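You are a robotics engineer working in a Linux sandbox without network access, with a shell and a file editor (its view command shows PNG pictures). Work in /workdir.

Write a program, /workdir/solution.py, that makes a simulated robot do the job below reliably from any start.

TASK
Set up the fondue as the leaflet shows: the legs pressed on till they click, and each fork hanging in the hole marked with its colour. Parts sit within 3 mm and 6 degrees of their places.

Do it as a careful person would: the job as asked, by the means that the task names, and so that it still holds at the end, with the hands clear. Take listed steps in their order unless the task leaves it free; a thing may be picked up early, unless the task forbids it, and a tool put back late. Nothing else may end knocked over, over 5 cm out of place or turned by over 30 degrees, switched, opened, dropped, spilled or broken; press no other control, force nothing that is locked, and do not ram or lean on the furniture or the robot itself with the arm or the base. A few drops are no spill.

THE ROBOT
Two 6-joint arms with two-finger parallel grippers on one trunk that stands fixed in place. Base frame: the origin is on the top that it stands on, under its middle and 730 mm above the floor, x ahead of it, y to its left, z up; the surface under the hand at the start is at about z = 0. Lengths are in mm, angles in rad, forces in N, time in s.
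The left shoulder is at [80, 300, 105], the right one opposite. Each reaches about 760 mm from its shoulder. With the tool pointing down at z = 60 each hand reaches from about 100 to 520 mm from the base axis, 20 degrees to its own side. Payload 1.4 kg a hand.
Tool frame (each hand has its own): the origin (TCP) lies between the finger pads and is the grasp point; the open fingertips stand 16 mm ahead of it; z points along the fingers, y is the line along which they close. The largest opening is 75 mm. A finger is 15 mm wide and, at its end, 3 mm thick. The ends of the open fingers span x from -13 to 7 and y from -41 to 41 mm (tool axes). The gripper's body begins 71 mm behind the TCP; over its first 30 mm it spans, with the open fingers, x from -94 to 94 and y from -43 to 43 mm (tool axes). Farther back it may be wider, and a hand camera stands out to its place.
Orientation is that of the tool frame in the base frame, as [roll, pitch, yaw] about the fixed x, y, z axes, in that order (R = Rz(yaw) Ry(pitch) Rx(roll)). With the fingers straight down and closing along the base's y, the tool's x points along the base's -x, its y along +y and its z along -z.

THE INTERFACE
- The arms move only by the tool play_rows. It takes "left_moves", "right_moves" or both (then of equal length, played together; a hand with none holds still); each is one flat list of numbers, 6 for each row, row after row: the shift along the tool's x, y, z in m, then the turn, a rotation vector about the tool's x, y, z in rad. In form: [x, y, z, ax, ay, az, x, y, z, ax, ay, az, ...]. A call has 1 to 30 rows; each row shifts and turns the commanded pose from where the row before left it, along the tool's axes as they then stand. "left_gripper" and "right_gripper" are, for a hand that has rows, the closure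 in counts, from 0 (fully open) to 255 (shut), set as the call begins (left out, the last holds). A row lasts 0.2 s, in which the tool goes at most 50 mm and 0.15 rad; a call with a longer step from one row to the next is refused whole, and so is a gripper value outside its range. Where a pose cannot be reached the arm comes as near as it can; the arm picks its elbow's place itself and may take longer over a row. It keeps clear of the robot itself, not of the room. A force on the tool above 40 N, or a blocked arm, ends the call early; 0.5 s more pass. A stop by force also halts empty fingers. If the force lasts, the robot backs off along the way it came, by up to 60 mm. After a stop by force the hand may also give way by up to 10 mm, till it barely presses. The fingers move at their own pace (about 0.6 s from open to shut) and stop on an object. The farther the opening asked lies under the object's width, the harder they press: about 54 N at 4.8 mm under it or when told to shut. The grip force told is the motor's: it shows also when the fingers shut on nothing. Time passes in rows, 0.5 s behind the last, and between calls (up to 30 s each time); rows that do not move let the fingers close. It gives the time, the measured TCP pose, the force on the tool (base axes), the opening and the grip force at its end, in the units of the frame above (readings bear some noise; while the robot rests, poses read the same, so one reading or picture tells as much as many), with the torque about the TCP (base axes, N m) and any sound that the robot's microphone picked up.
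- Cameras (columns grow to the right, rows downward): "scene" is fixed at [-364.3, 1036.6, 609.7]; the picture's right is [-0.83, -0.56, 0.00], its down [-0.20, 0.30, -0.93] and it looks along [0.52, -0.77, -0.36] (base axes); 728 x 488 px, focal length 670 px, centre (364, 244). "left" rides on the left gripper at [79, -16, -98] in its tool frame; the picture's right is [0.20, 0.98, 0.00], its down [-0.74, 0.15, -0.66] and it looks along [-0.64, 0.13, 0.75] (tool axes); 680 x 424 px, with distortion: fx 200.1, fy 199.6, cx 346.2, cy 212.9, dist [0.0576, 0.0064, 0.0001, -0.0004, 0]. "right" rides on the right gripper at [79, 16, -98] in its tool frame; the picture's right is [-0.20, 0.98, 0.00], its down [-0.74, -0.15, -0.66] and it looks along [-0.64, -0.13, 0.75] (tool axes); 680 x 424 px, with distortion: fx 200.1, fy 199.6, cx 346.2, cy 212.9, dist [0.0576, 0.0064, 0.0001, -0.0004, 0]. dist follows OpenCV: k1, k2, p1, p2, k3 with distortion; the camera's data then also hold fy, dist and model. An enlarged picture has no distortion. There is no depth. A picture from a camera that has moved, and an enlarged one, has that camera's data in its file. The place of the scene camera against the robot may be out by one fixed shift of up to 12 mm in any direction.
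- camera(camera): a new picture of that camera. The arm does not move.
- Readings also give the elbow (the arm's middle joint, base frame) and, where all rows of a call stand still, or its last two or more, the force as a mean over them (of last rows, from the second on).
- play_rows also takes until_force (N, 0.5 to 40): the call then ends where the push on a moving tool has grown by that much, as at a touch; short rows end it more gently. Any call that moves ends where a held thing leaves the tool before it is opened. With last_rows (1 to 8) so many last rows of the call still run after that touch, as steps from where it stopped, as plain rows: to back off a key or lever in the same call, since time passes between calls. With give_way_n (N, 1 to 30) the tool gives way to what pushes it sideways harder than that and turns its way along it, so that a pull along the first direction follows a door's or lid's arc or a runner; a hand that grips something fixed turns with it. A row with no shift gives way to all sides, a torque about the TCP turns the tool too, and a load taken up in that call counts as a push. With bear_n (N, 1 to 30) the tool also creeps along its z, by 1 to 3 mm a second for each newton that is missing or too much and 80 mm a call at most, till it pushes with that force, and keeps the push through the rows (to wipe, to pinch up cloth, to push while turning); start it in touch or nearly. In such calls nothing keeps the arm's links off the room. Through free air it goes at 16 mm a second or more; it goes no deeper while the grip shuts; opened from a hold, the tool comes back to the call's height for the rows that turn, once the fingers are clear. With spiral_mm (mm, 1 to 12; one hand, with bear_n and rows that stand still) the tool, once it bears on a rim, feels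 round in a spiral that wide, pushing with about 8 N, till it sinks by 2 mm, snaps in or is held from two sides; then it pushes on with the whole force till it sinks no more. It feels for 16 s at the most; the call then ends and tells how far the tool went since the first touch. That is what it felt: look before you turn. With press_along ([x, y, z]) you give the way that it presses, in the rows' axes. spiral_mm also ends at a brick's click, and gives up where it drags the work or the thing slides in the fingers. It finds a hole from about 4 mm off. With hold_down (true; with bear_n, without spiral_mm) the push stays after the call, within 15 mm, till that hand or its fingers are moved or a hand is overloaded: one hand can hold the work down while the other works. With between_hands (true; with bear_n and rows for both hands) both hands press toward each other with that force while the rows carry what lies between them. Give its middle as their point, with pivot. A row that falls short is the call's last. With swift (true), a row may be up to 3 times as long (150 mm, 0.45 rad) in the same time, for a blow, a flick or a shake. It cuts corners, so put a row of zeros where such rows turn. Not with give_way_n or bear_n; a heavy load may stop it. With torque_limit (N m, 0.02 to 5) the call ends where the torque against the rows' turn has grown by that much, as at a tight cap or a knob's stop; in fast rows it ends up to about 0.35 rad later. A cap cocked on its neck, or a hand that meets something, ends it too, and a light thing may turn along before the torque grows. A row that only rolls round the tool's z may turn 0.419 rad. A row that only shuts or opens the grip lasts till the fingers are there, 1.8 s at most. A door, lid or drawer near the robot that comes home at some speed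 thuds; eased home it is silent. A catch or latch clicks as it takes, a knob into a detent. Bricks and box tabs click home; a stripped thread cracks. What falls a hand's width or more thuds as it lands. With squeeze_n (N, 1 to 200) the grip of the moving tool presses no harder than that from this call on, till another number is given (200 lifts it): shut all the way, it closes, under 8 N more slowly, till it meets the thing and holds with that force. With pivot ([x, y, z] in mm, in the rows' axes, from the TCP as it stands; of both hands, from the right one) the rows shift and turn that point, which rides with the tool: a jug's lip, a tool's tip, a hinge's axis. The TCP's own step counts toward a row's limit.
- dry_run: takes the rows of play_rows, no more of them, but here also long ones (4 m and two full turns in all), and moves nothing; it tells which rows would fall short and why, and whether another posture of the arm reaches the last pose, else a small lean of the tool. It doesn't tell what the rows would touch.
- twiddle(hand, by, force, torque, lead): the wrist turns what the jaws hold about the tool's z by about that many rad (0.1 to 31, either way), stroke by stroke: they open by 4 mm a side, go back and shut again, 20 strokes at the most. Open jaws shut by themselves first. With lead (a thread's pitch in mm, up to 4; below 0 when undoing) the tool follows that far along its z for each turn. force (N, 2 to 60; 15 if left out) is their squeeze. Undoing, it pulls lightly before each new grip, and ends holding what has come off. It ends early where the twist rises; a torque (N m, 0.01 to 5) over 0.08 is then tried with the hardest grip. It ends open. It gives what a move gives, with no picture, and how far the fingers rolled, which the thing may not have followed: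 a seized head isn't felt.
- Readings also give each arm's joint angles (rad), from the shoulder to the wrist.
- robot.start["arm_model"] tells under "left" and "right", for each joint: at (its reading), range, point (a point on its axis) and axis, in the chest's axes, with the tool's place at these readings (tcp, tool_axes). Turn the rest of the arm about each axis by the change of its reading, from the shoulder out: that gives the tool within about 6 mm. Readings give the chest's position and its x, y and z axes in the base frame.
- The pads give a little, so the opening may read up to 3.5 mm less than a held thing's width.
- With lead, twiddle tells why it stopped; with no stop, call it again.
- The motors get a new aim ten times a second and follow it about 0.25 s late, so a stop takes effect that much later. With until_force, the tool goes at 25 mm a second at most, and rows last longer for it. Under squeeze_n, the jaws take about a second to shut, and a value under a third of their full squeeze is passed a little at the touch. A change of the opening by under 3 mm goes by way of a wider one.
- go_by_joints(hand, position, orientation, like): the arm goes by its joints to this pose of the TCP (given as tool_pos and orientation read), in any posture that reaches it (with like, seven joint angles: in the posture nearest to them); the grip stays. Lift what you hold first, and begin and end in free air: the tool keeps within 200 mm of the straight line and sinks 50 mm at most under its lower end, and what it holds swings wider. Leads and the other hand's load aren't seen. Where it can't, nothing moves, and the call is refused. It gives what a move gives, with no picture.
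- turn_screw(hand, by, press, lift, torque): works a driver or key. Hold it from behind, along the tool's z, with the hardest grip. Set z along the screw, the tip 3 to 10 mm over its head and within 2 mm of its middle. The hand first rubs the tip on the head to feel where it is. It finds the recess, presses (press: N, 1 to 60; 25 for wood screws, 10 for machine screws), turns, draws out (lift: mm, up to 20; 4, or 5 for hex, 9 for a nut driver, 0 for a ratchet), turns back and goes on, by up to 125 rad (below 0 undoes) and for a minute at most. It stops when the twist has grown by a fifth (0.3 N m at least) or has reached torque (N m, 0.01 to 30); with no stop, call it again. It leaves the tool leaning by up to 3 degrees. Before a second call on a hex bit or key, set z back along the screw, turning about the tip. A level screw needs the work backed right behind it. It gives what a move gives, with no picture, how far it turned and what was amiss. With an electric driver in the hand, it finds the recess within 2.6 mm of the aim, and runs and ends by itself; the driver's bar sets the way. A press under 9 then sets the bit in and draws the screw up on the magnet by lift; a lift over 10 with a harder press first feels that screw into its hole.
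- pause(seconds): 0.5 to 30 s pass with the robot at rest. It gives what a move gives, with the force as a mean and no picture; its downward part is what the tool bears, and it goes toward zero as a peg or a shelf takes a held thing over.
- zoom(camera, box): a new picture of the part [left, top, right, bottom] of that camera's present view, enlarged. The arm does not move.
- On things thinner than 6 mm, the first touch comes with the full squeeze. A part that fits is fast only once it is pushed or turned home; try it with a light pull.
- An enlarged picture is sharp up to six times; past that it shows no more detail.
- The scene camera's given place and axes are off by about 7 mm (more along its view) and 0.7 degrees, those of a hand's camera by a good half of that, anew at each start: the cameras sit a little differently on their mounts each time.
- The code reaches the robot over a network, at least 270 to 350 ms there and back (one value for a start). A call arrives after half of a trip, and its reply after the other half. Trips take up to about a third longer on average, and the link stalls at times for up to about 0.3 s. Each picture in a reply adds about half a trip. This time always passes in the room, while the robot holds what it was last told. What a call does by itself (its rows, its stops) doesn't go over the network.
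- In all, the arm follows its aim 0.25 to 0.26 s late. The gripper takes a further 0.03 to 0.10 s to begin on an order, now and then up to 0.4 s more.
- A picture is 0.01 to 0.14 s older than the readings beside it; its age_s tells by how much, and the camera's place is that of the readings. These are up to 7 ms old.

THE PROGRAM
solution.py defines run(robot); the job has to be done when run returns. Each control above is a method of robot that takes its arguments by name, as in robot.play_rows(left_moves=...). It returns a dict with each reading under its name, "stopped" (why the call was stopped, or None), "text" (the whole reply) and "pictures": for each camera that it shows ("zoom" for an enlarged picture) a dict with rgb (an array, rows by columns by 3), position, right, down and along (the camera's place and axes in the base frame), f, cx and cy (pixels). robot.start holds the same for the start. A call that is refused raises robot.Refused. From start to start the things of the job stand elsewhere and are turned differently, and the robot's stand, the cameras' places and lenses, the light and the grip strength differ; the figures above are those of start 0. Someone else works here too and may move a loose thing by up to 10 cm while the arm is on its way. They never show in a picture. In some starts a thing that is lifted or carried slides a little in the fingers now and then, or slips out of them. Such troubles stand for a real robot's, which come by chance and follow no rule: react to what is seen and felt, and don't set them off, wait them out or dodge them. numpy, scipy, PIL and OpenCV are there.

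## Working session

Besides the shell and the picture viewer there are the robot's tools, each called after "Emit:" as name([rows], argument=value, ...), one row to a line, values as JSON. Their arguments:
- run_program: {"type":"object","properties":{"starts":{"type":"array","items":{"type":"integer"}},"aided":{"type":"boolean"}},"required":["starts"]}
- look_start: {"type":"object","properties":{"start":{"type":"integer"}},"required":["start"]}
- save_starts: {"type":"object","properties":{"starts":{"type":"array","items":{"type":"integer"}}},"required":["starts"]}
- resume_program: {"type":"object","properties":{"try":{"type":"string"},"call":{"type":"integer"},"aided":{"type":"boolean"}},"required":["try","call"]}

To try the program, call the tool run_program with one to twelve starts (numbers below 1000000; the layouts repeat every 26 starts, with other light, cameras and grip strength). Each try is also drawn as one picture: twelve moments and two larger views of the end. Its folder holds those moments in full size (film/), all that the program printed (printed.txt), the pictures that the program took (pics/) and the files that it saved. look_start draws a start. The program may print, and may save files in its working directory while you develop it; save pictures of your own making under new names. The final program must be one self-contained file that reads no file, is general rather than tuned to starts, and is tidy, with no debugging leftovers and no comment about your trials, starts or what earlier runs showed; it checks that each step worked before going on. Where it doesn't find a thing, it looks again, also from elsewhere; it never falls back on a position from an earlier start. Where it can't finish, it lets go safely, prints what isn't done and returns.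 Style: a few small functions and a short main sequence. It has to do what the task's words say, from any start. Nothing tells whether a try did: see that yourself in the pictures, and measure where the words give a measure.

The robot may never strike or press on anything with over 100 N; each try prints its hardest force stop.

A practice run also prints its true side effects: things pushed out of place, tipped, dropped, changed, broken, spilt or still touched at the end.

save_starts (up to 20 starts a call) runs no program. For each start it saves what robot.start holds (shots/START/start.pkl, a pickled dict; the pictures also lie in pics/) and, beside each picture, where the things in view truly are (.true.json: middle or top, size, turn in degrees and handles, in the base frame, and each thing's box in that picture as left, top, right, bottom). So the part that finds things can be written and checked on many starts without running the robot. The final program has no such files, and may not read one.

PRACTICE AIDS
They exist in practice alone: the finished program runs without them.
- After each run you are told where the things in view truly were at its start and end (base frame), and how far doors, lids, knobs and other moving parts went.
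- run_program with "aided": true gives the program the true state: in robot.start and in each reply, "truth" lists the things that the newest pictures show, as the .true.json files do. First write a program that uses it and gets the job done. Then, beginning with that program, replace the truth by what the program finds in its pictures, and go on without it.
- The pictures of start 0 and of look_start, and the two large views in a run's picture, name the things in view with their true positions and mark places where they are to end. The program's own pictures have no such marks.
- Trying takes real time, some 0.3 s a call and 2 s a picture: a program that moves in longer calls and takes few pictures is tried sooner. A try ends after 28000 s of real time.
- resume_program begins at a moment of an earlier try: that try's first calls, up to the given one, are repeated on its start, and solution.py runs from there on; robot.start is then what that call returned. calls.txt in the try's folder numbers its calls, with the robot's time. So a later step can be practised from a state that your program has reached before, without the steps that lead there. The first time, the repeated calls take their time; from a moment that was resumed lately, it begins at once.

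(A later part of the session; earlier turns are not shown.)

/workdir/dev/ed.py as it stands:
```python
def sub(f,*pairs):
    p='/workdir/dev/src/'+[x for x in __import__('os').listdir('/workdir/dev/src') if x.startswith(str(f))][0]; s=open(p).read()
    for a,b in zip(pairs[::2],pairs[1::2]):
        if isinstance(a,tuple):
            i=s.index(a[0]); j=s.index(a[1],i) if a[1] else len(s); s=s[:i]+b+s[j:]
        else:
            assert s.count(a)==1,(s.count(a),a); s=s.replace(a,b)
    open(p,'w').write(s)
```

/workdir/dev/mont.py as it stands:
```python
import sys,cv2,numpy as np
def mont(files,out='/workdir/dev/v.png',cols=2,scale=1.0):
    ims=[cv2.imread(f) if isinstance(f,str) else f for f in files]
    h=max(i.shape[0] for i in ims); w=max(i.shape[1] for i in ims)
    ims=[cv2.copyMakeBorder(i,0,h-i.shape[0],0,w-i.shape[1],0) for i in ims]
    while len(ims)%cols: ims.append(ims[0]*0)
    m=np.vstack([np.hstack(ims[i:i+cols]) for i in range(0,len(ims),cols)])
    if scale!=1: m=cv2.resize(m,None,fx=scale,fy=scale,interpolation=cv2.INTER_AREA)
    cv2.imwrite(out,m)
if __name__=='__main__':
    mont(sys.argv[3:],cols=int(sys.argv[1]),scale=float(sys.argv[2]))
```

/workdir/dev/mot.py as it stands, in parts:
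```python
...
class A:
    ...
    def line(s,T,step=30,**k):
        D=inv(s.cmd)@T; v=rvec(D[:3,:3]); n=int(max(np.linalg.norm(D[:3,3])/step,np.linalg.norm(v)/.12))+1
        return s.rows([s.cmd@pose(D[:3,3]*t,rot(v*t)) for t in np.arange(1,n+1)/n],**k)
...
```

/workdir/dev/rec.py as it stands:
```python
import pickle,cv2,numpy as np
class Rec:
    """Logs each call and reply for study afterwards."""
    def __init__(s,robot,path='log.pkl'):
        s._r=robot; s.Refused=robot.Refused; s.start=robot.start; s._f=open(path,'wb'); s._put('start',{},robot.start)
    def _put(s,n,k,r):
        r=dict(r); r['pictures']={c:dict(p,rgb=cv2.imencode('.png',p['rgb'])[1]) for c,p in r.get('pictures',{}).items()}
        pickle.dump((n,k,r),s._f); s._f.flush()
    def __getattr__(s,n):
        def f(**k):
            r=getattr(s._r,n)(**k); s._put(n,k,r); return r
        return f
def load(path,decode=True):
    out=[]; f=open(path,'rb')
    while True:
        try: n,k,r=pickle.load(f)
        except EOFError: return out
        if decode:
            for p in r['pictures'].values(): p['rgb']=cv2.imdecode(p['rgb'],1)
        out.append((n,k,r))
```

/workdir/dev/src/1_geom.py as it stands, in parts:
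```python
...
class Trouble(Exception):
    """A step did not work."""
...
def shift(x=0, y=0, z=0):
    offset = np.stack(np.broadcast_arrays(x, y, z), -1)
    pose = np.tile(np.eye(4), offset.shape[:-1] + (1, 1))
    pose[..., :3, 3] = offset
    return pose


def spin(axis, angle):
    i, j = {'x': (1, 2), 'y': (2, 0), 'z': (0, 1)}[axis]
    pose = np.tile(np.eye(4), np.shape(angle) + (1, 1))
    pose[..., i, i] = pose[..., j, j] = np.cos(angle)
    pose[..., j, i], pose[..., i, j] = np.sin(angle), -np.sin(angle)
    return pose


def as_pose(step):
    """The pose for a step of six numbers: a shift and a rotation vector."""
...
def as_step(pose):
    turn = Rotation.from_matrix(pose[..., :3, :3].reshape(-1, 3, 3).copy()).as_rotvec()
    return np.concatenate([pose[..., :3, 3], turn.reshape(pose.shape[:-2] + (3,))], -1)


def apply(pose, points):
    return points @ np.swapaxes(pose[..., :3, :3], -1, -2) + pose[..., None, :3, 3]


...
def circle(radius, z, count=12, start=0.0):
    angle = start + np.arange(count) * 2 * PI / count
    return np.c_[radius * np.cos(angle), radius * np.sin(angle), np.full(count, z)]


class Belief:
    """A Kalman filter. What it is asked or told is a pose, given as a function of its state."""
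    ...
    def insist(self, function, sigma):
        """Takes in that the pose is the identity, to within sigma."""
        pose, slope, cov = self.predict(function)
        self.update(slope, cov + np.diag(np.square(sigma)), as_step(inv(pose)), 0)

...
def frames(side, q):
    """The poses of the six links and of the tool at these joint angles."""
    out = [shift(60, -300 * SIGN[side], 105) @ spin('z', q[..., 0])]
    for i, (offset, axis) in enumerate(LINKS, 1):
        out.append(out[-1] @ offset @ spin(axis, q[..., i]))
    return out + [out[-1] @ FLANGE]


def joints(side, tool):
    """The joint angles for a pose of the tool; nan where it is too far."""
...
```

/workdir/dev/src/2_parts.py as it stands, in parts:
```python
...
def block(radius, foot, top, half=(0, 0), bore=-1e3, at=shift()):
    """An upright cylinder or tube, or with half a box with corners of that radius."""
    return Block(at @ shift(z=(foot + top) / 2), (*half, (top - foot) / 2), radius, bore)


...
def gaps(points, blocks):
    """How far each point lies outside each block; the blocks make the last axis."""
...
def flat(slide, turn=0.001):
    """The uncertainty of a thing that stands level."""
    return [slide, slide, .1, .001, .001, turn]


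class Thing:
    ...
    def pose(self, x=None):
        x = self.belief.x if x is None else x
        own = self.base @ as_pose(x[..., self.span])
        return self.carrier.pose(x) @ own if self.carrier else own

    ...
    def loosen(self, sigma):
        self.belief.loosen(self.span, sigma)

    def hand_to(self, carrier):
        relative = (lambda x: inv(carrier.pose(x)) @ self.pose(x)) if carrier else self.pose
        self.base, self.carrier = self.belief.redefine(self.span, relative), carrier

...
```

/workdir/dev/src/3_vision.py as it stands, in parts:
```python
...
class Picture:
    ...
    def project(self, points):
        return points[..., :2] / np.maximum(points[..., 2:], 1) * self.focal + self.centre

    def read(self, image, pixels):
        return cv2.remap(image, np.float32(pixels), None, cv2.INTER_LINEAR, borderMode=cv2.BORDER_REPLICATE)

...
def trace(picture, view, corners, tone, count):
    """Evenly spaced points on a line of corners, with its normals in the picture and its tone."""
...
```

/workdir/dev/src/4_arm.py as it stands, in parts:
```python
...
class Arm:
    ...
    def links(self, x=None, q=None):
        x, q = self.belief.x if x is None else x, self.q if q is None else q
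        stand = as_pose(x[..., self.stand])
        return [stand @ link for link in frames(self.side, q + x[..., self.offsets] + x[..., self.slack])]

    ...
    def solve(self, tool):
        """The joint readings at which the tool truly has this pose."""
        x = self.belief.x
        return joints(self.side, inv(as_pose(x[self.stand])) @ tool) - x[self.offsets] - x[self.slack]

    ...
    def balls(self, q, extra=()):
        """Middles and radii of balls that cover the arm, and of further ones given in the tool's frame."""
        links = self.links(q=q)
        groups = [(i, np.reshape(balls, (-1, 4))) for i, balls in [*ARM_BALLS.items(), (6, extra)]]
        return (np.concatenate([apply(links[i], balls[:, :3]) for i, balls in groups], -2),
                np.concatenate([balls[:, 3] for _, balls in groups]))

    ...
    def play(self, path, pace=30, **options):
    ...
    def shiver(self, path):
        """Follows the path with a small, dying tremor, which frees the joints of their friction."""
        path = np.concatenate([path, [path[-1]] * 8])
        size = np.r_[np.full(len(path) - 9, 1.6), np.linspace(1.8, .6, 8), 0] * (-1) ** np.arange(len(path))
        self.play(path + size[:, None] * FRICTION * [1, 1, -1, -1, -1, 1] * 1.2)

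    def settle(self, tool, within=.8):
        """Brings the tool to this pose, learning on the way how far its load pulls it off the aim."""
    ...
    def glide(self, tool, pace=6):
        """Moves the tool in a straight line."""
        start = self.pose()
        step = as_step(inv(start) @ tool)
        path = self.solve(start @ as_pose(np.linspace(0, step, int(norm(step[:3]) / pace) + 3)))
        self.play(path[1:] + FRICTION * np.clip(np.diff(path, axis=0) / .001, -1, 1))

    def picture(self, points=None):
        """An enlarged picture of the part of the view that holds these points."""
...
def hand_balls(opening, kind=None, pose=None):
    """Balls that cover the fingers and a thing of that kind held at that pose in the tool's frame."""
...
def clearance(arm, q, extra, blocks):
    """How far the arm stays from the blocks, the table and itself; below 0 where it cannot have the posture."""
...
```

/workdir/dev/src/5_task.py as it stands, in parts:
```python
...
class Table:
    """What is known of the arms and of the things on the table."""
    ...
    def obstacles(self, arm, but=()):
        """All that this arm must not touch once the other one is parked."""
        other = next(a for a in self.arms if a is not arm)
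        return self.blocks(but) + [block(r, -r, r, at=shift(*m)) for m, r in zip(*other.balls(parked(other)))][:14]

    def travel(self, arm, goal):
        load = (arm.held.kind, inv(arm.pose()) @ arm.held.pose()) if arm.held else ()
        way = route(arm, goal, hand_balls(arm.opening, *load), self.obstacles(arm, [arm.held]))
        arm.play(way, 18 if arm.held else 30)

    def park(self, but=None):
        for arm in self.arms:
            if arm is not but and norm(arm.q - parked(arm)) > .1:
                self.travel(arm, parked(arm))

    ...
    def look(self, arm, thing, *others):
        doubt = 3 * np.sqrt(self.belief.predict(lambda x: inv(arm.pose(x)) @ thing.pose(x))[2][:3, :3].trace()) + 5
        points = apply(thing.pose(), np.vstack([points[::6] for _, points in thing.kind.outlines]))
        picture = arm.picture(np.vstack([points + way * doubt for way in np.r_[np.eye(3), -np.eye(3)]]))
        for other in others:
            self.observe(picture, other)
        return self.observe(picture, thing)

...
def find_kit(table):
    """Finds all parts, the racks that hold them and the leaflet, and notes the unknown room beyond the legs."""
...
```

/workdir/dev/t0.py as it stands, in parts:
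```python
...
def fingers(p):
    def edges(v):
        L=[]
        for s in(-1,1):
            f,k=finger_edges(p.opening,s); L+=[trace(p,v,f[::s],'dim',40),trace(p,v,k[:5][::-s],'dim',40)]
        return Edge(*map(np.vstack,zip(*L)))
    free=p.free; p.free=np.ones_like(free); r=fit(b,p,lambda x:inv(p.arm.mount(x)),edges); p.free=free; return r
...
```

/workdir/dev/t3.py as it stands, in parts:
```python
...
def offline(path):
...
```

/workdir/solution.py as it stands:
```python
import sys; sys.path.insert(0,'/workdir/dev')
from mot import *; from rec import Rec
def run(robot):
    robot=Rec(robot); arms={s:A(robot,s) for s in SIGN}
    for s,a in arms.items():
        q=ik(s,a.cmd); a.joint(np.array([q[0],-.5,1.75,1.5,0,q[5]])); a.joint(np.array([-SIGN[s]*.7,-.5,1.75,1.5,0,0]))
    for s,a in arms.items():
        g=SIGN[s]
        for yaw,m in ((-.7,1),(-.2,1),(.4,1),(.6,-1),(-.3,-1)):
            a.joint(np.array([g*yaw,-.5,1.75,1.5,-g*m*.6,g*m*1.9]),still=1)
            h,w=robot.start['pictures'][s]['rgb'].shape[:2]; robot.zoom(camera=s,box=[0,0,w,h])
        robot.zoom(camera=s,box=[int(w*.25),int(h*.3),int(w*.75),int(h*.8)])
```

```bash
cd /workdir/dev; cat > src/6_main.py <<'E'
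# ---------------------------------------------------------------- handling a part

Grip = namedtuple('Grip', 'holds width opening')
Job = namedtuple('Job', 'thing grips lift carrier seat sink freedom drop press', defaults=(0, 0, 0))
AROUND = spin('z', np.radians(np.arange(0, 360, 15)))
TILTS = np.radians(np.arange(-30, 61, 10))[:, None]


def pinch(height, depth, width, opening, aside=0):
    """Tool poses, by tilt and heading, that pinch a round thing at this height, so deep along the fingers."""
    return Grip(AROUND @ shift(0, aside, height) @ spin('y', PI - TILTS) @ shift(1, 0, -depth), width, opening)


BY_HANDLE = Grip(shift(88, 0, 55) @ spin('x', TILTS - .26) @ AROUND[::12] @ spin('y', PI) @ shift(3), 18, 50)


def effort(table, arm, tools, rise, opening, but=()):
    """How awkward each tool pose is, together with the one so far above it; infinite if it cannot be had."""
    q = arm.solve(np.array([tools, shift(z=rise) @ tools]))
    spare = np.minimum(q - LOW, HIGH - q).min((0, -1))
    q[:, ~(spare > .05)] = np.nan
    room = clearance(arm, q, hand_balls(opening), table.obstacles(arm, but)).min(0)
    tilt = np.arcsin(-tools[..., 2, 0].clip(-1, 1))
    cost = (8 / room.clip(.1, 16) + .1 / spare.clip(.01, .4) + 2 * (tilt - .17) ** 2 + 40 * (tilt - .7).clip(0) ** 2
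            + q[0] ** 2 @ [0, .3, 0, 0, 1.5, .1])
    return np.where(room > 1, cost, np.inf)


def choose_grip(table, job):
    """The arm, grip and tool pose that best suit both taking the thing and putting it in its place."""
    choices = []
    for arm in table.arms:
        for grip in job.grips:
            take = effort(table, arm, job.thing.pose() @ grip.holds, job.lift, grip.opening)
            put = effort(table, arm, job.carrier.pose() @ job.seat @ grip.holds, job.sink + 15, grip.width + 14,
                         [job.thing])
            cost = take + np.minimum(put, put.min(1, keepdims=True) + job.freedom)
            best = np.unravel_index(cost.argmin(), cost.shape)
            DEBUG(' grip', arm.side, best, 'cost %.2f take %.2f' % (cost[best], take[best]))  #DEV
            choices.append((cost[best], arm, grip, grip.holds[best]))
    cost, *choice = min(choices, key=lambda c: c[0])
    if np.isinf(cost):
        raise Trouble('no grip suits it')
    return choice


def pick_up(table, job):
    thing = job.thing
    arm, grip, hold = choose_grip(table, job)
    table.park(arm)
    arm.grip(grip.opening)
    table.travel(arm, arm.solve(shift(z=max(job.lift, 45)) @ thing.pose() @ hold))
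    thing.loosen(flat(3))
    for height in (22, 0, None):
        if not table.look(arm, thing) and height is not None:
            raise Trouble('it is not where it was')
        if height is not None:
            arm.glide(shift(z=height + 2) @ thing.pose() @ hold)
            arm.settle(shift(z=height) @ thing.pose() @ hold, 2 if height else 1.2)
    DEBUG(' at grasp', as_step(inv(thing.pose() @ hold) @ arm.pose()) * DEG)  #DEV
    arm.grip(0)
    DEBUG(' opening', arm.opening)  #DEV
    if not -4.5 < arm.opening - grip.width < 4:
        raise Trouble('the grip missed it')
    arm.held = thing
    thing.hand_to(arm)
    thing.loosen([1, 1, .5, .02, .02, .02])
    if job.freedom < np.inf:
        table.belief.insist(lambda x: inv(thing.pose(x) @ hold) @ arm.pose(x), [9, .15, 9, .004, 1, .004])
    arm.glide(shift(z=job.lift) @ arm.pose(), 3)
    return arm


def tool_for(arm, job, seat, height):
    """The tool pose that holds the thing so high above its seat."""
    return shift(z=height) @ job.carrier.pose() @ seat @ inv(job.thing.pose()) @ arm.pose()


def offset(job, seat):
    return as_step(inv(job.carrier.pose() @ seat) @ job.thing.pose())


def line_up(table, arm, job):
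    """Carries the thing to just above its seat, till the camera shows it in line."""
    table.look(arm, job.thing)
    seats = job.seat @ AROUND
    cost = effort(table, arm, tool_for(arm, job, seats, 0), job.sink + 15, arm.opening + 14, [job.thing])
    seat = seats[np.argmin(cost + np.r_[0, [job.freedom] * 23])]
    table.travel(arm, arm.solve(tool_for(arm, job, seat, job.sink + 15)))
    for gap in (15, 4, 4, 4, 4):
        arm.settle(tool_for(arm, job, seat, job.sink + gap))
        job.thing.loosen([.2, .2, .2, .003, .003, .003])
        table.look(arm, job.carrier)
        table.look(arm, job.thing, job.carrier)
        miss = offset(job, seat)
        DEBUG(' hover', miss * DEG)  #DEV
        if gap < 10 and norm(miss * [1, 1, 0, 30, 30, 30]) < .7:
            break
    return seat


def push_in(arm, job, seat):
    """Lowers the thing into its seat in short steps, and feels round for the hole where it sticks."""
    for height in np.r_[np.arange(job.sink - 5, job.drop + 4, -8), job.drop]:
        goal = tool_for(arm, job, seat, height - 2)
        arm.shiver(np.linspace(arm.q, arm.solve(goal), 10))
        DEBUG(' down to', height, offset(job, seat) * DEG, 'F', arm.force)  #DEV
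        if job.press and offset(job, seat)[2] < job.sink - 2.5:
            return
        for radius in (1.5, 3):
            if offset(job, seat)[2] > height + 2:
                arm.shiver(arm.solve(np.array([shift(*p) @ goal for p in circle(radius, -2, 18)] + [goal])))
                DEBUG(' felt round', offset(job, seat) * DEG, 'F', arm.force)  #DEV
        if offset(job, seat)[2] > height + 2:
            raise Trouble('it sticks on the rim')


def press(arm, job, seat):
    """Presses the thing straight down, harder and harder, till it clicks."""
    q, point = arm.solve(tool_for(arm, job, seat, 0)), job.thing.pose()[:3, 3]
    levers = np.array([np.cross(link[:3, 'xyz'.index(axis)], link[:3, 3] - point)[2]
                       for link, axis in zip(arm.links(), 'zyyyxz')])
    arm.text = ''
    for force in range(6, job.press, 6):
        arm.play([q + levers * force / STIFFNESS], 2)
        DEBUG(' press', force, offset(job, seat) * DEG, 'F', arm.force, 'lag', (joints(arm.side, arm.aim) - arm.q - arm.bias) * 1e3, levers, [l for l in arm.text.split('\n') if 'click' in l or 'sound' in l])  #DEV
        if 'click' in arm.text:
            break
    arm.play([q], 5)
    if 'click' not in arm.text:
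        raise Trouble('it does not click')


def let_go(arm, rise=45):
    arm.grip(min(arm.opening + 16, 75))
    arm.held, arm.bias = None, np.zeros(6)
    arm.glide(shift(z=rise) @ arm.pose())


def install(table, job):
    thing = job.thing
    DEBUG('==', thing.name)  #DEV
    arm = pick_up(table, job)
    try:
        seat = line_up(table, arm, job)
        push_in(arm, job, seat)
        if job.press:
            press(arm, job, seat)
    except Trouble as trouble:
        print(trouble)
    thing.put(seat, [1.5, 1.5, 1.5, .01, .01, .02], job.carrier)
    let_go(arm)
    table.things[0].loosen(flat(1, .01))
    table.look(arm, job.carrier)
    DEBUG(' check', table.look(arm, thing, job.carrier), offset(job, seat) * DEG)  #DEV


def run(robot):
    table = Table(robot)
    board, cup, light, legs, ring, pot, forks = find_kit(table)
    jobs = [Job(cup, [pinch(14, 10, 48, 70)], 40, board, shift(z=11), 5),
            Job(light, [pinch(12, 12, 38, 60)], 40, cup, shift(z=7), 12, drop=5)]
    jobs += [Job(leg, [pinch(56, 4, 15, 40)], 40, board, pin @ shift(z=16), 12, press=50) for leg, pin in zip(legs, PINS)]
    jobs += [Job(ring, [pinch(3.5, 8, 48, 70, way) for way in (-72, 72)], 35, board, shift(z=86), 11, np.inf),
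             Job(pot, [BY_HANDLE] + [pinch(63, 9, 3, 36, way) for way in (-57, 57)], 35, ring,
                 shift(z=-5) @ spin('z', -PI / 4), 12, np.inf)]
    jobs += [Job(forks[c], [pinch(134, 4, 14, 40)], 86, ring, HOLES[c] @ shift(z=-64), 71, 1)
             for c in ('blue', 'green', 'yellow', 'red')]
    for job in jobs:
        install(table, job)
    table.park()
E
cat > build.py <<'E'
import glob,sys,re
src=''.join(open(f).read() for f in sorted(glob.glob('/workdir/dev/src/[1-6]_*.py')))
if 'final' in sys.argv:
    out=''.join(l for l in src.splitlines(True) if not l.rstrip().endswith('#DEV'))
    open('/workdir/solution.py','w').write(re.sub(r'\n{4,}','\n\n\n',out))
else:
    open('/workdir/solution.py','w').write(src+open('/workdir/dev/debug.py').read())
E
cat > debug.py <<'E'


import sys, os, time, traceback
sys.path.insert(0,'/workdir/dev')
np.set_printoptions(precision=1,suppress=True,linewidth=220,legacy='1.25') if int(np.__version__[0])>1 else np.set_printoptions(precision=1,suppress=True,linewidth=220)
DEG=np.array([1,1,1,57.3,57.3,57.3]); _N=[0]; _F=[None]; _run=run; _C=[0]
def DEBUG(*a): print(*a,file=_F[0],flush=True)
def overlay(picture,view,step,edge,offset,ok):
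    im=picture.rgb.clip(0,255).astype(np.uint8)[...,::-1].copy()
    cv2.drawContours(im,cv2.findContours((picture.free<.5).astype(np.uint8),cv2.RETR_LIST,cv2.CHAIN_APPROX_SIMPLE)[0],-1,(160,90,0),1)
    for u,o in zip(picture.project(apply(view@as_pose(step[:6]),edge.points)),ok): cv2.circle(im,tuple(int(v) for v in np.round(u*8)),10,(0,255,0) if o else (255,0,255),-1,cv2.LINE_AA,3)
    return im
def REPORT(picture,view,step,edge,offset,ok,support,surprise,good,scale):
    if picture.name=='fingers' or picture in _T[0].views: return
    _N[0]+=1; im=overlay(picture,view,step,edge,offset,ok); cv2.putText(im,'%d %s %.2f'%(_N[0],picture.name,support),(5,18),0,.6,(0,255,255),2); cv2.imwrite('fits/%d.jpg'%_N[0],im,[1,92])
    DEBUG('   fit',_N[0],'c%d'%_C[0],picture.name,'OK' if good else 'BAD','n%d s%.2f u%.0f'%(len(ok),support,surprise),step*np.r_[DEG,1],'%.1fpx/mm'%scale)
_T=[None]; _init=Table.__init__
def _keep(self,robot): _T[0]=self; _init(self,robot)
Table.__init__=_keep
def run(robot):
    from rec import Rec
    class Count(Rec):
        def _put(s,n,k,r):
            _C[0]+=n!='start'; Rec._put(s,n,k,r)
            for key in r:
                if not key.startswith(('left_','right_','chest')) and key not in('t','text','pictures','truth') and 'joints allow' not in key and r[key] and n=='play_rows': DEBUG('   !! c%d'%_C[0],key,r[key])
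    os.makedirs('fits',exist_ok=True); _F[0]=open('debug.txt','w'); t0=time.time()
    try: _run(Count(robot))
    except Exception: DEBUG(traceback.format_exc()); print(traceback.format_exc()[-300:])
    print('real %.0fs cpu %.0fs'%(time.time()-t0,time.process_time()))
E
python3 - <<'E'
from ed import sub
sub(3,"'points normals tones'","'points normals tones line'",
"np.tile(TONES.get(tone, (0, 0, 0)), (count, 1)))",'''np.tile(TONES.get(tone, (0, 0, 0)), (count, 1)), np.zeros(count, int))


def join(lines):
    return Edge(*map(np.concatenate, zip(*(edge._replace(line=edge.line + i) for i, edge in enumerate(lines)))))''',
"edge = Edge(*map(np.vstack, zip(*lines)))","edge = join(lines)",
"            weight = found / (1 + (2 * miss / reach) ** 2) ** 2 / noise ** 2 / max(2, len(found) / 40)\n",
'''            weight = found / (1 + (2 * miss / reach) ** 2) ** 2
            share = np.bincount(edge.line, weight)[edge.line] / np.bincount(edge.line)[edge.line]
            weight *= (share > .25 * (reach < 4)) / noise ** 2 / max(2, len(found) / 40)
''')
sub(5,"Edge(*map(np.vstack, zip(*(trace(view, pose, line, 'dim', 40) for line in lines)))))","join([trace(view, pose, line, 'dim', 40) for line in lines]))",
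('    beyond = ','    pot, cup'),'''    outmost = max((leg.pose()[1, 3] - middle[1] for leg in legs), key=abs)
    table.fixed.append(block(0, 0, 136, (300, 150), at=shift(450, middle[1] + outmost + 208 * np.sign(outmost))))
''',"    return board, cup","    board.loosen(flat(1, .1))\n    return board, cup")
sub(4,"np.linspace(1, 5, 6)","np.linspace(-1, 8, 6)")
E
python3 build.py; python3 -c "import numpy,scipy,cv2,sys;print(numpy.__version__,scipy.__version__,cv2.__version__,sys.version)"
```

```text
2.3.5 1.16.1 4.12.0 3.13.15 (main, Aug  5 2026, 12:25:43) [GCC 15.3.0]
```

Emit:
run_program(starts=[4], aided=true)

```text
start 4: the program ran to its end; ended at 112 s after 44 calls; force stops 0; side effects: none; picture: runs/012_start4/film.png
truly, at the start (base frame, mm): fondue board middle [270.0, 110.0, 14.0], turned -90.0 degrees; burner cup middle [133.0, -150.0, 10.0], turned -104.0 degrees; tea light middle [297.0, -188.0, 8.0], turned 138.0 degrees; pot ring middle [262.0, 334.0, 18.0], turned -83.0 degrees; fondue pot middle [430.0, -227.0, 35.0], turned 99.0 degrees; fondue fork middle [312.0, -40.0, 89.0], turned -90.0 degrees; fondue fork middle [224.0, -40.0, 89.0], turned -90.0 degrees; fondue fork middle [356.0, -40.0, 89.0], turned -90.0 degrees; fondue fork middle [268.0, -40.0, 89.0], turned -90.0 degrees; fondue leg middle [225.0, 522.0, 53.0], turned -98.0 degrees; fondue leg middle [271.0, 516.0, 53.0], turned -98.0 degrees; fondue leg middle [316.0, 510.0, 53.0], turned -98.0 degrees; fondue leg middle [362.0, 504.0, 53.0], turned -98.0 degrees; ring rest middle [262.0, 334.0, 7.0], turned -83.0 degrees; leaflet middle [588.0, 181.0, 133.0], turned -103.0 degrees; sample sign middle [390.0, -495.0, 20.0], turned -90.0 degrees
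truly, at the end (base frame, mm): fondue board middle [270.0, 110.0, 14.0], turned -90.0 degrees; burner cup middle [133.0, -150.0, 10.0], turned -104.0 degrees; tea light middle [297.0, -188.0, 8.0], turned 138.0 degrees; pot ring middle [262.0, 334.0, 18.0], turned -83.0 degrees; fondue pot middle [430.0, -227.0, 35.0], turned 99.0 degrees; fondue fork middle [312.0, -40.0, 89.0], turned -90.0 degrees; fondue fork middle [224.0, -40.0, 89.0], turned -90.0 degrees; fondue fork middle [356.0, -40.0, 89.0], turned -90.0 degrees; fondue fork middle [268.0, -40.0, 89.0], turned -90.0 degrees; fondue leg middle [225.0, 522.0, 53.0], turned -98.0 degrees; fondue leg middle [271.0, 516.0, 53.0], turned -98.0 degrees; fondue leg middle [316.0, 510.0, 53.0], turned -98.0 degrees; fondue leg middle [362.0, 504.0, 53.0], turned -98.0 degrees; fork holder middle [290.0, -40.0, 43.0], turned 0.0 degrees; medium trivet bar middle [170.0, -440.0, 9.0], turned 0.0 degrees; long trivet bar middle [170.0, -485.0, 9.0], turned 0.0 degrees
~~~^^^^^^^^^^^^^^
  File "solution.py", line 953, in run
    install(table, job)
    ~~~~~~~^^^^^^^^^^^^
  File "solution.py", line 926, in install
    arm = pick_up(table, job)
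  File "solution.py", line 847, in pick_up
    raise Trouble('the grip missed it')
<run_path>.Trouble: the grip missed it

real 72s cpu 17s
```

```bash
cd /workdir; cat > dev/fm.py <<'E'
import sys,glob; sys.path.insert(0,'/workdir/dev')
from mont import mont
r=sorted(glob.glob('/workdir/runs/*'+sys.argv[1]))[-1]; n=sys.argv[2:]
mont([f'{r}/fits/{i}.jpg' for i in n],cols=2 if len(n)<5 else 3,scale=1 if len(n)<5 else .7)
E
grep -v "candidate\|route 0" runs/012_start4/debug.txt | head -60; python3 dev/fm.py 012_start4 1 2 3
```

```text
spot board [280.  88.] 0 ++++++-
spot ring [252. 340.] 10 ++++++++
spot yellow fork [216. -40.] 0 ++++++
spot green fork [348. -32.] 0 ++++++
spot blue fork [260. -36.] 0 ++++++
spot red fork [304. -36.] 0 ++++++
spot board [260. 116.] 0 +++++++
spot peg board [280. 516.] -6 +++
spot pot [ 432. -264.] 100 ++++-++
spot cup [ 128. -148.] 0 ++++++
spot tea light [ 292. -184.] 0 ++++++
spot leaflet [496. 200.] -8 +
== cup
 grip left (3, 12) cost 4.21 take 1.88
 grip right (3, 4) cost 4.23 take 1.21
  route 1 ends [83.7 24. ] lack 0.0
   fit 1 c34 cup OK n88 s0.95 u3 [-2.3  4.1  3.2 -0.1  0.  -0.   0.1] 4.6px/mm
  settle [ 0.7 -1.5  2.3] [ 0.4 -0.1 -0.2] bias [0. 0. 0. 0. 0. 0.] F [-0.1 -4.2  0.4]
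   fit 2 c37 cup OK n88 s0.95 u3 [ 1.7  0.1 -0.   0.  -0.   0.1  0.3] 6.7px/mm
   !! c38 left hand out of reach, approached as far as the arm can row 2 (row 2: the arm would meet the robot's body; short by 3.0 mm and 0.0 rad)
  settle [  0.5  -1.1 -11.2] [ 0.5 -0.2 -0.2] bias [-0.6 -0.4 -4.3  0.4 -0.4  0.2] F [-0.5  4.3 -1.8]
   !! c40 left hand out of reach, approached as far as the arm can row 1 (row 1: the arm would meet the robot's body; short by 15.0 mm and 0.017 rad)
  settle [  1.4   0.8 -10.7] [ 0.  -0.1 -0.2] bias [ -1.4  -0.5  39.7 -51.9  -1.    0.4] F [0.3 0.4 0.4]
   !! c41 left hand out of reach, approached as far as the arm can row 1 (row 1: the arm would meet the robot's body; short by 15.0 mm and 0.017 rad)
  settle [  1.5   0.8 -10.7] [ 0.  -0.1 -0.4] bias [ -3.2  -0.9  82.8 -94.5  -1.3   0.5] F [ 0.1  0.5 -0.1]
   !! c42 left hand out of reach, approached as far as the arm can row 1 (row 1: the arm would meet the robot's body; short by 17.0 mm and 0.017 rad)
  settle [  1.5   0.8 -10.8] [ 0.  -0.1 -0.4] bias [  -5.2   -1.3  126.4 -137.2   -1.5    1. ] F [ 0.   0.9 -0.9]
   fit 3 c43 cup OK n88 s0.90 u1 [ 0.4  0.1 -0.3  0.  -0.1  0.  -0.1] 6.9px/mm
 at grasp [  1.2   0.9 -11.1   0.   -0.1  -0.3]
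 opening 0.0
Traceback (most recent call last):
  File "solution.py", line 982, in run
    try: _run(Count(robot))
         ~~~~^^^^^^^^^^^^^^
  File "solution.py", line 953, in run
    install(table, job)
    ~~~~~~~^^^^^^^^^^^^
  File "solution.py", line 926, in install
    arm = pick_up(table, job)
  File "solution.py", line 847, in pick_up
    raise Trouble('the grip missed it')
<run_path>.Trouble: the grip missed it
```

View /workdir/dev/v.png

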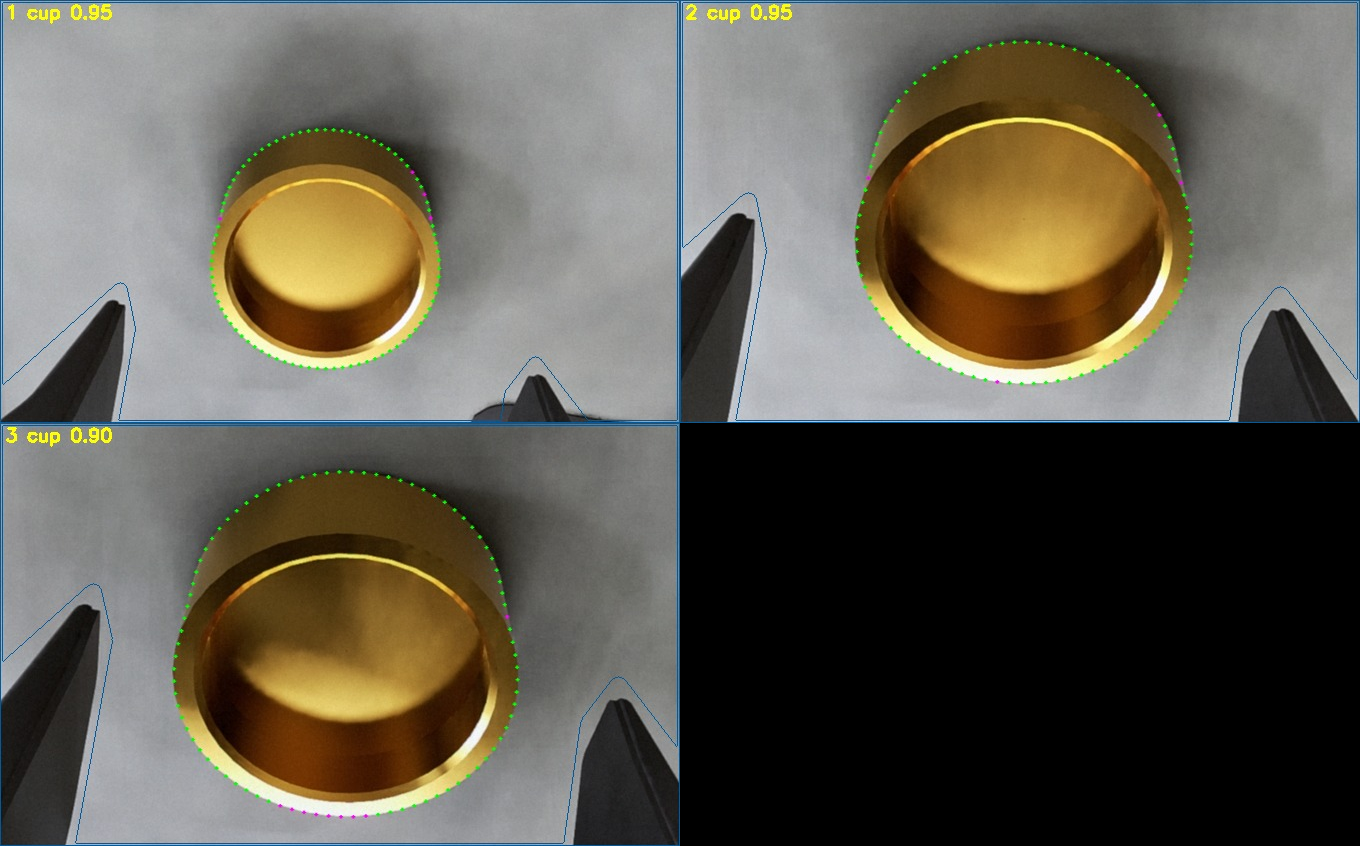

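```bash
cd /workdir/dev; python3 - <<'E'
from rec import load
L=load('../runs/012_start4/log.pkl',False)
for i in (36,38,39,40,42): print(L[i][2]['left_tool_pos'],L[i][2]['left_orientation'],L[i][2]['left_joint angles'],L[i][2]['left_elbow'],L[i][2]['right_tool_pos'])
print([l for l in L[40][2]['text'].split('\n') if 'reach' in l or 'command' in l])
E
cat src/[1-4]_*.py > /workdir/solution.py; cat >> /workdir/solution.py <<'E'
def run(robot):
    b=Belief()
    for side in SIGN:
        a=Arm(robot,b,side); a.play([HOME+a.q*[1,0,0,0,0,1],HOME])
        def dry(T):
            q=joints(side,T)
            if not ((q>LOW)&(q<HIGH)).all(): return 'ik'
            P=[a.aim,frames(side,HOME+q*[1,0,0,0,0,1])[-1],shift(z=60)@T,T]
            r=robot.dry_run(**{side+'_moves':np.ravel([as_step(inv(u)@v)/[1e3,1e3,1e3,1,1,1] for u,v in zip(P,P[1:])]).tolist()})
            t=r.get(side+' hand would fall short'); return 'ok' if not t else t.replace("the arm would meet the robot's body",'B').replace('row ','').replace('short by ','')[:40]
        out=[]
        for x,y in ((128,-148),(128,148),(200,-150),(300,-150),(400,0),(250,0),(30,-130),(30,130),(128,-500),(128,500),(100,-800),(300,500)):
            az=np.arctan2(y+300*SIGN[side],x-60); out.append(((x,y),dry(shift(x,y,-30)@spin('z',az)@spin('y',PI))))
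        print(side,out)
E
```

```text
[119.2, -155.6, 50.9] [3.098, 0.074, 0.031] [1.51, 0.726, 0.0, 1.121, 1.255, 1.496, -1.597] [71.8, 105.0, 301.9] [180.6, -403.8, 231.4]
[119.4, -156.1, 44.0] [3.096, 0.073, 0.028] [1.51, 0.726, 0.0, 1.145, 1.227, 1.496, -1.602] [71.8, 105.0, 301.9] [180.7, -403.8, 231.5]
[120.5, -155.9, 42.2] [3.101, 0.075, 0.033] [1.508, 0.733, 0.0, 1.143, 1.227, 1.496, -1.599] [72.0, 103.8, 300.9] [180.7, -403.8, 231.6]
[121.4, -157.9, 41.8] [3.093, 0.073, 0.033] [1.504, 0.733, 0.0, 1.145, 1.218, 1.496, -1.599] [73.0, 104.0, 300.9] [180.7, -403.8, 231.6]
[121.5, -157.9, 41.9] [3.093, 0.073, 0.035] [1.504, 0.733, 0.0, 1.143, 1.218, 1.496, -1.599] [73.0, 104.0, 300.9] [180.7, -403.8, 231.7]
["left hand out of reach, approached as far as the arm can: row 1 (row 1: the arm would meet the robot's body; short by 15.0 mm and 0.017 rad)"]
```

Emit:
run_program(starts=[4], aided=true)

```text
start 4: the program ran to its end; ended at 13 s after 20 calls; force stops 0; side effects: none; picture: runs/013_start4/film.png
truly, at the start (base frame, mm): fondue board middle [270.0, 110.0, 14.0], turned -90.0 degrees; burner cup middle [133.0, -150.0, 10.0], turned -104.0 degrees; tea light middle [297.0, -188.0, 8.0], turned 138.0 degrees; pot ring middle [262.0, 334.0, 18.0], turned -83.0 degrees; fondue pot middle [430.0, -227.0, 35.0], turned 99.0 degrees; fondue fork middle [312.0, -40.0, 89.0], turned -90.0 degrees; fondue fork middle [224.0, -40.0, 89.0], turned -90.0 degrees; fondue fork middle [356.0, -40.0, 89.0], turned -90.0 degrees; fondue fork middle [268.0, -40.0, 89.0], turned -90.0 degrees; fondue leg middle [225.0, 522.0, 53.0], turned -98.0 degrees; fondue leg middle [271.0, 516.0, 53.0], turned -98.0 degrees; fondue leg middle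 [316.0, 510.0, 53.0], turned -98.0 degrees; fondue leg middle [362.0, 504.0, 53.0], turned -98.0 degrees; ring rest middle [262.0, 334.0, 7.0], turned -83.0 degrees; leaflet middle [588.0, 181.0, 133.0], turned -103.0 degrees; sample sign middle [390.0, -495.0, 20.0], turned -90.0 degrees
truly, at the end (base frame, mm): fondue board middle [270.0, 110.0, 14.0], turned -90.0 degrees; burner cup middle [133.0, -150.0, 10.0], turned -104.0 degrees; tea light middle [297.0, -188.0, 8.0], turned 138.0 degrees; pot ring middle [262.0, 334.0, 18.0], turned -83.0 degrees; fondue pot middle [430.0, -227.0, 35.0], turned 99.0 degrees; fondue fork middle [312.0, -40.0, 89.0], turned -90.0 degrees; fondue fork middle [224.0, -40.0, 89.0], turned -90.0 degrees; fondue fork middle [356.0, -40.0, 89.0], turned -90.0 degrees; fondue fork middle [268.0, -40.0, 89.0], turned -90.0 degrees; fondue leg middle [225.0, 522.0, 53.0], turned -98.0 degrees; fondue leg middle [271.0, 516.0, 53.0], turned -98.0 degrees; fondue leg middle [316.0, 510.0, 53.0], turned -98.0 degrees; fondue leg middle [362.0, 504.0, 53.0], turned -98.0 degrees; ring rest middle [262.0, 334.0, 7.0], turned -83.0 degrees; medium trivet bar middle [170.0, -440.0, 9.0], turned 0.0 degrees; long trivet bar middle [170.0, -485.0, 9.0], turned 0.0 degrees
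left [((128, -148), '1, 2, 3 (1: joint 4 at its end (1 is at '), ((128, 148), '1, 3 (1: joint 4 at its end (1 is at the'), ((200, -150), '1, 2 (1: joint 4 at its end (1 is at the'), ((300, -150), 'ik'), ((400, 0), 'ok'), ((250, 0), 'ok'), ((30, -130), '1, 2, 3 (1: joint 4 at its end (1 is at '), ((30, 130), '1, 2, 3 (1: joint 4 at its end (1 is at '), ((128, -500), 'ik'), ((128, 500), '1 (1: joint 4 at its end (1 is at the sh'), ((100, -800), 'ik'), ((300, 500), 'ok')]
right [((128, -148), '1, 3 (1: joint 4 at its end (1 is at the'), ((128, 148), '1, 2, 3 (1: joint 4 at its end (1 is at '), ((200, -150), 'ok'), ((300, -150), 'ok'), ((400, 0), 'ok'), ((250, 0), 'ok'), ((30, -130), '1, 2, 3 (1: joint 4 at its end (1 is at '), ((30, 130), '1, 2, 3 (1: joint 4 at its end (1 is at '), ((128, -500), '1 (1: joint 4 at its end (1 is at the sh'), ((128, 500), 'ik'), ((100, -800), 'ik'), ((300, 500), 'ik')]
```

```bash
cd /workdir/dev; cat src/[1-4]_*.py > /workdir/solution.py; cat >> /workdir/solution.py <<'E'
def run(robot):
    import pickle
    b=Belief(); out=[]; arms=[Arm(robot,b,side) for side in SIGN]
    for a in arms: a.play([HOME+a.q*[1,0,0,0,0,1],HOME-[.7*SIGN[a.side],0,0,0,0,0]])
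    for a in arms:
        side=a.side; n=0
        while n<(40 if side=='left' else 140):
            x,y=RANDOM.uniform([-30,-340],[200,-60]); T=shift(x,y,0)@spin('z',RANDOM.uniform(-PI,PI))@spin('y',PI-RANDOM.uniform(-.4,.6))
            Q=joints(side,shift(z=np.arange(100,-21,-20))@T)
            if not ((Q>LOW)&(Q<HIGH)).all(): continue
            n+=1; Q=np.vstack([np.linspace(a.q,HOME+Q[0]*[1,0,0,0,0,1],8)[1:],np.linspace(HOME+Q[0]*[1,0,0,0,0,1],Q[0],8)[1:-1],Q]); P=[a.aim]+list(frames(side,Q)[-1])
            r=robot.dry_run(**{side+'_moves':np.ravel([as_step(inv(u)@v)/[1e3,1e3,1e3,1,1,1] for u,v in zip(P,P[1:])]).tolist()})
            out.append((side,Q,r.get(side+' hand would fall short')))
    pickle.dump(out,open('/workdir/dev/dry.pkl','wb'))
E
```

```text
(no output)
```

Emit:
run_program(starts=[4], aided=true)

```text
start 4: the program ran to its end; ended at 81 s after 182 calls; force stops 0; side effects: none; picture: runs/014_start4/film.png
truly, at the start (base frame, mm): fondue board middle [270.0, 110.0, 14.0], turned -90.0 degrees; burner cup middle [133.0, -150.0, 10.0], turned -104.0 degrees; tea light middle [297.0, -188.0, 8.0], turned 138.0 degrees; pot ring middle [262.0, 334.0, 18.0], turned -83.0 degrees; fondue pot middle [430.0, -227.0, 35.0], turned 99.0 degrees; fondue fork middle [312.0, -40.0, 89.0], turned -90.0 degrees; fondue fork middle [224.0, -40.0, 89.0], turned -90.0 degrees; fondue fork middle [356.0, -40.0, 89.0], turned -90.0 degrees; fondue fork middle [268.0, -40.0, 89.0], turned -90.0 degrees; fondue leg middle [225.0, 522.0, 53.0], turned -98.0 degrees; fondue leg middle [271.0, 516.0, 53.0], turned -98.0 degrees; fondue leg middle [316.0, 510.0, 53.0], turned -98.0 degrees; fondue leg middle [362.0, 504.0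, 53.0], turned -98.0 degrees; ring rest middle [262.0, 334.0, 7.0], turned -83.0 degrees; leaflet middle [588.0, 181.0, 133.0], turned -103.0 degrees; sample sign middle [390.0, -495.0, 20.0], turned -90.0 degrees
truly, at the end (base frame, mm): fondue board middle [270.0, 110.0, 14.0], turned -90.0 degrees; burner cup middle [133.0, -150.0, 10.0], turned -104.0 degrees; tea light middle [297.0, -188.0, 8.0], turned 138.0 degrees; pot ring middle [262.0, 334.0, 18.0], turned -83.0 degrees; fondue pot middle [430.0, -227.0, 35.0], turned 99.0 degrees; fondue fork middle [312.0, -40.0, 89.0], turned -90.0 degrees; fondue fork middle [224.0, -40.0, 89.0], turned -90.0 degrees; fondue fork middle [356.0, -40.0, 89.0], turned -90.0 degrees; fondue fork middle [268.0, -40.0, 89.0], turned -90.0 degrees; fondue leg middle [225.0, 522.0, 53.0], turned -98.0 degrees; fondue leg middle [271.0, 516.0, 53.0], turned -98.0 degrees; fondue leg middle [316.0, 510.0, 53.0], turned -98.0 degrees; fondue leg middle [362.0, 504.0, 53.0], turned -98.0 degrees; medium trivet bar middle [170.0, -440.0, 9.0], turned 0.0 degrees; long trivet bar middle [170.0, -485.0, 9.0], turned 0.0 degrees; ring rest middle [262.0, 334.0, 7.0], turned -83.0 degrees
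```

```bash
cd /workdir/dev; cat > t4.py <<'E'
from t3 import *; import pickle,re
D=pickle.load(open('dry.pkl','rb')); table,_=offline('../runs/012_start4/log.pkl'); print([t for s,Q,t in D if t][:2]); ok=[];bad=[]
for s,Q,t in D:
    a=table.arms[s=='right']; rows=[int(x) for x in re.findall(r'\d+',t.split('(')[0])] if t else []
    m,r=a.balls(Q,np.vstack([[*MOUNT[s][:3,3],16],hand_balls(75)]))
    g=gaps(m,POST)-r[:,None]; ap=norm(m[:,10:,None]-m[:,None,:5],axis=-1)-r[10:,None]-r[:5]
    k=min(rows)-1 if rows else len(Q)
    ok.append((g[:k].min(),ap[:k].min()))
    if rows: bad.append((s[0],k,'post %.0f>%.0f'%(g[k-1].min(),g[k].min()),[int(v) for v in np.unravel_index(g[k].argmin(),g[k].shape)],'self %.0f>%.0f'%(ap[k-1].min(),ap[k].min()),[int(v) for v in np.unravel_index(ap[k].argmin(),ap[k].shape)],frames(s,Q[k])[-1][:3,3].astype(int).tolist(),min(g[k].min(),ap[k].min())))
print(len(bad),np.sort(ok,0)[:12].T)
for x in sorted(bad,key=lambda x:-x[-1])[:30]: print(*x[:-1])
E
python3 t4.py
```

```text
["row 10, 11, 12, 13, 14, 15, 16, 17, 18, 19, 20 (row 10: the arm would meet the robot's body; short by 42.0 mm and 0.052 rad; no clear posture reaches the last pose from here; it does with the tool turned by [-0.262, -0.035, 0.017] rad about the base axes)", "row 17, 18, 19, 20 (row 17: the arm would meet the robot's body; short by 18.0 mm and 0.0 rad; no clear posture reaches the last pose from here)"]
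120 [[-13.8 -13.3 -12.  -11.8 -11.7 -11.6 -10.1  -7.2  -7.1  -7.   -6.5  -5.7]
 [-15.3 -12.8 -10.9  -8.5  -7.4  -6.6  -5.4  -4.4  -4.3  -3.3  -2.5  -2.3]]
l 17 post 86>86 [5, 4] self 231>240 [12, 4] [128, -175, 19]
l 17 post 86>85 [46, 0] self 230>232 [1, 4] [158, -164, 20]
l 18 post 85>81 [6, 4] self 237>239 [1, 4] [122, -155, 0]
l 12 post 53>81 [22, 2] self 160>178 [12, 4] [71, -157, 143]
l 13 post 90>64 [5, 4] self 167>181 [12, 4] [91, -209, 100]
r 19 post 67>62 [17, 0] self 50>57 [12, 1] [138, -154, -20]
r 18 post 64>64 [17, 1] self 45>53 [12, 1] [101, -123, 0]
l 12 post 25>52 [16, 2] self 214>221 [1, 4] [99, -143, 142]
r 18 post 113>108 [16, 0] self 45>50 [9, 1] [186, -185, 0]
r 17 post 64>60 [51, 0] self 36>42 [18, 1] [78, -134, 19]
r 16 post 37>37 [28, 1] self 37>40 [7, 1] [109, -96, 40]
r 17 post 54>52 [16, 1] self 25>33 [42, 1] [105, -146, 20]
l 18 post 36>32 [28, 0] self 230>232 [1, 4] [86, -118, 0]
r 18 post 94>87 [10, 1] self 20>32 [42, 1] [163, -203, 0]
r 19 post 33>30 [70, 0] self 25>36 [12, 1] [73, -115, -19]
r 18 post 36>27 [22, 0] self 47>56 [24, 1] [132, -145, 0]
r 19 post 212>212 [0, 0] self 12>21 [12, 0] [193, -265, -20]
r 15 post 69>67 [10, 3] self 19>17 [7, 1] [126, -125, 60]
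r 15 post 69>66 [17, 1] self 21>16 [12, 2] [69, -190, 59]
r 15 post 57>55 [52, 1] self 18>15 [18, 1] [46, -154, 60]
r 19 post 18>10 [46, 0] self 79>86 [9, 1] [83, -103, -20]
r 18 post 18>9 [70, 0] self 29>28 [12, 1] [75, -121, 0]
r 15 post 61>59 [52, 1] self 10>9 [24, 1] [18, -164, 60]
r 11 post 174>177 [46, 1] self 34>8 [60, 1] [179, -233, 147]
r 16 post 188>186 [70, 1] self 0>7 [42, 1] [178, -223, 40]
r 18 post 34>34 [10, 3] self 5>7 [5, 1] [-5, -174, 0]
r 16 post 113>109 [17, 1] self 1>5 [42, 1] [140, -191, 40]
r 15 post 66>64 [52, 1] self 8>5 [18, 1] [44, -165, 60]
r 15 post 110>112 [10, 4] self 10>4 [12, 1] [-22, -242, 59]
r 14 post 187>184 [52, 1] self 8>4 [12, 2] [166, -240, 79]
```

```bash
cd /workdir/dev; cat > t4.py <<'E'
from t3 import *; import pickle,re
D=pickle.load(open('dry.pkl','rb')); table,_=offline('../runs/012_start4/log.pkl'); ims={s:np.full((760,640,3),255,np.uint8) for s in SIGN}
P=lambda p:(int((p[0]+70)*2),int((30-p[1])*2))
for im in ims.values():
    for c,r in (((0,0),52),((60,-300),45),((133,-150),24)): cv2.circle(im,P(c),2*r,(0,0,0))
for s,Q,t in D:
    a=table.arms[s=='right']; rows=[int(x) for x in re.findall(r'\d+',t.split('(')[0])] if t else []; im=ims[s]
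    m,r=a.balls(Q,np.vstack([[*MOUNT[s][:3,3],16],hand_balls(75)]))
    g=gaps(m,POST)-r[:,None]; ap=norm(m[:,10:,None]-m[:,None,:5],axis=-1)-r[10:,None]-r[:5]
    k=min(rows)-1 if rows else len(Q)-1
    if rows and min(g[k].min(),ap[k].min())<10: continue
    T=frames(s,Q[k])[-1]; col=(0,0,255) if rows else (0,160,0)
    cv2.circle(im,P(T[:2,3]),3,col,-1); cv2.line(im,P(T[:2,3]),P(T[:2,3]+T[:2,0]*15),col); cv2.putText(im,'%d'%T[2,3] if rows else '',P(T[:2,3]+2),0,.45,col)
cv2.imwrite('v.png',np.hstack(list(ims.values())))
E
python3 t4.py
```

```text
(no output)
```

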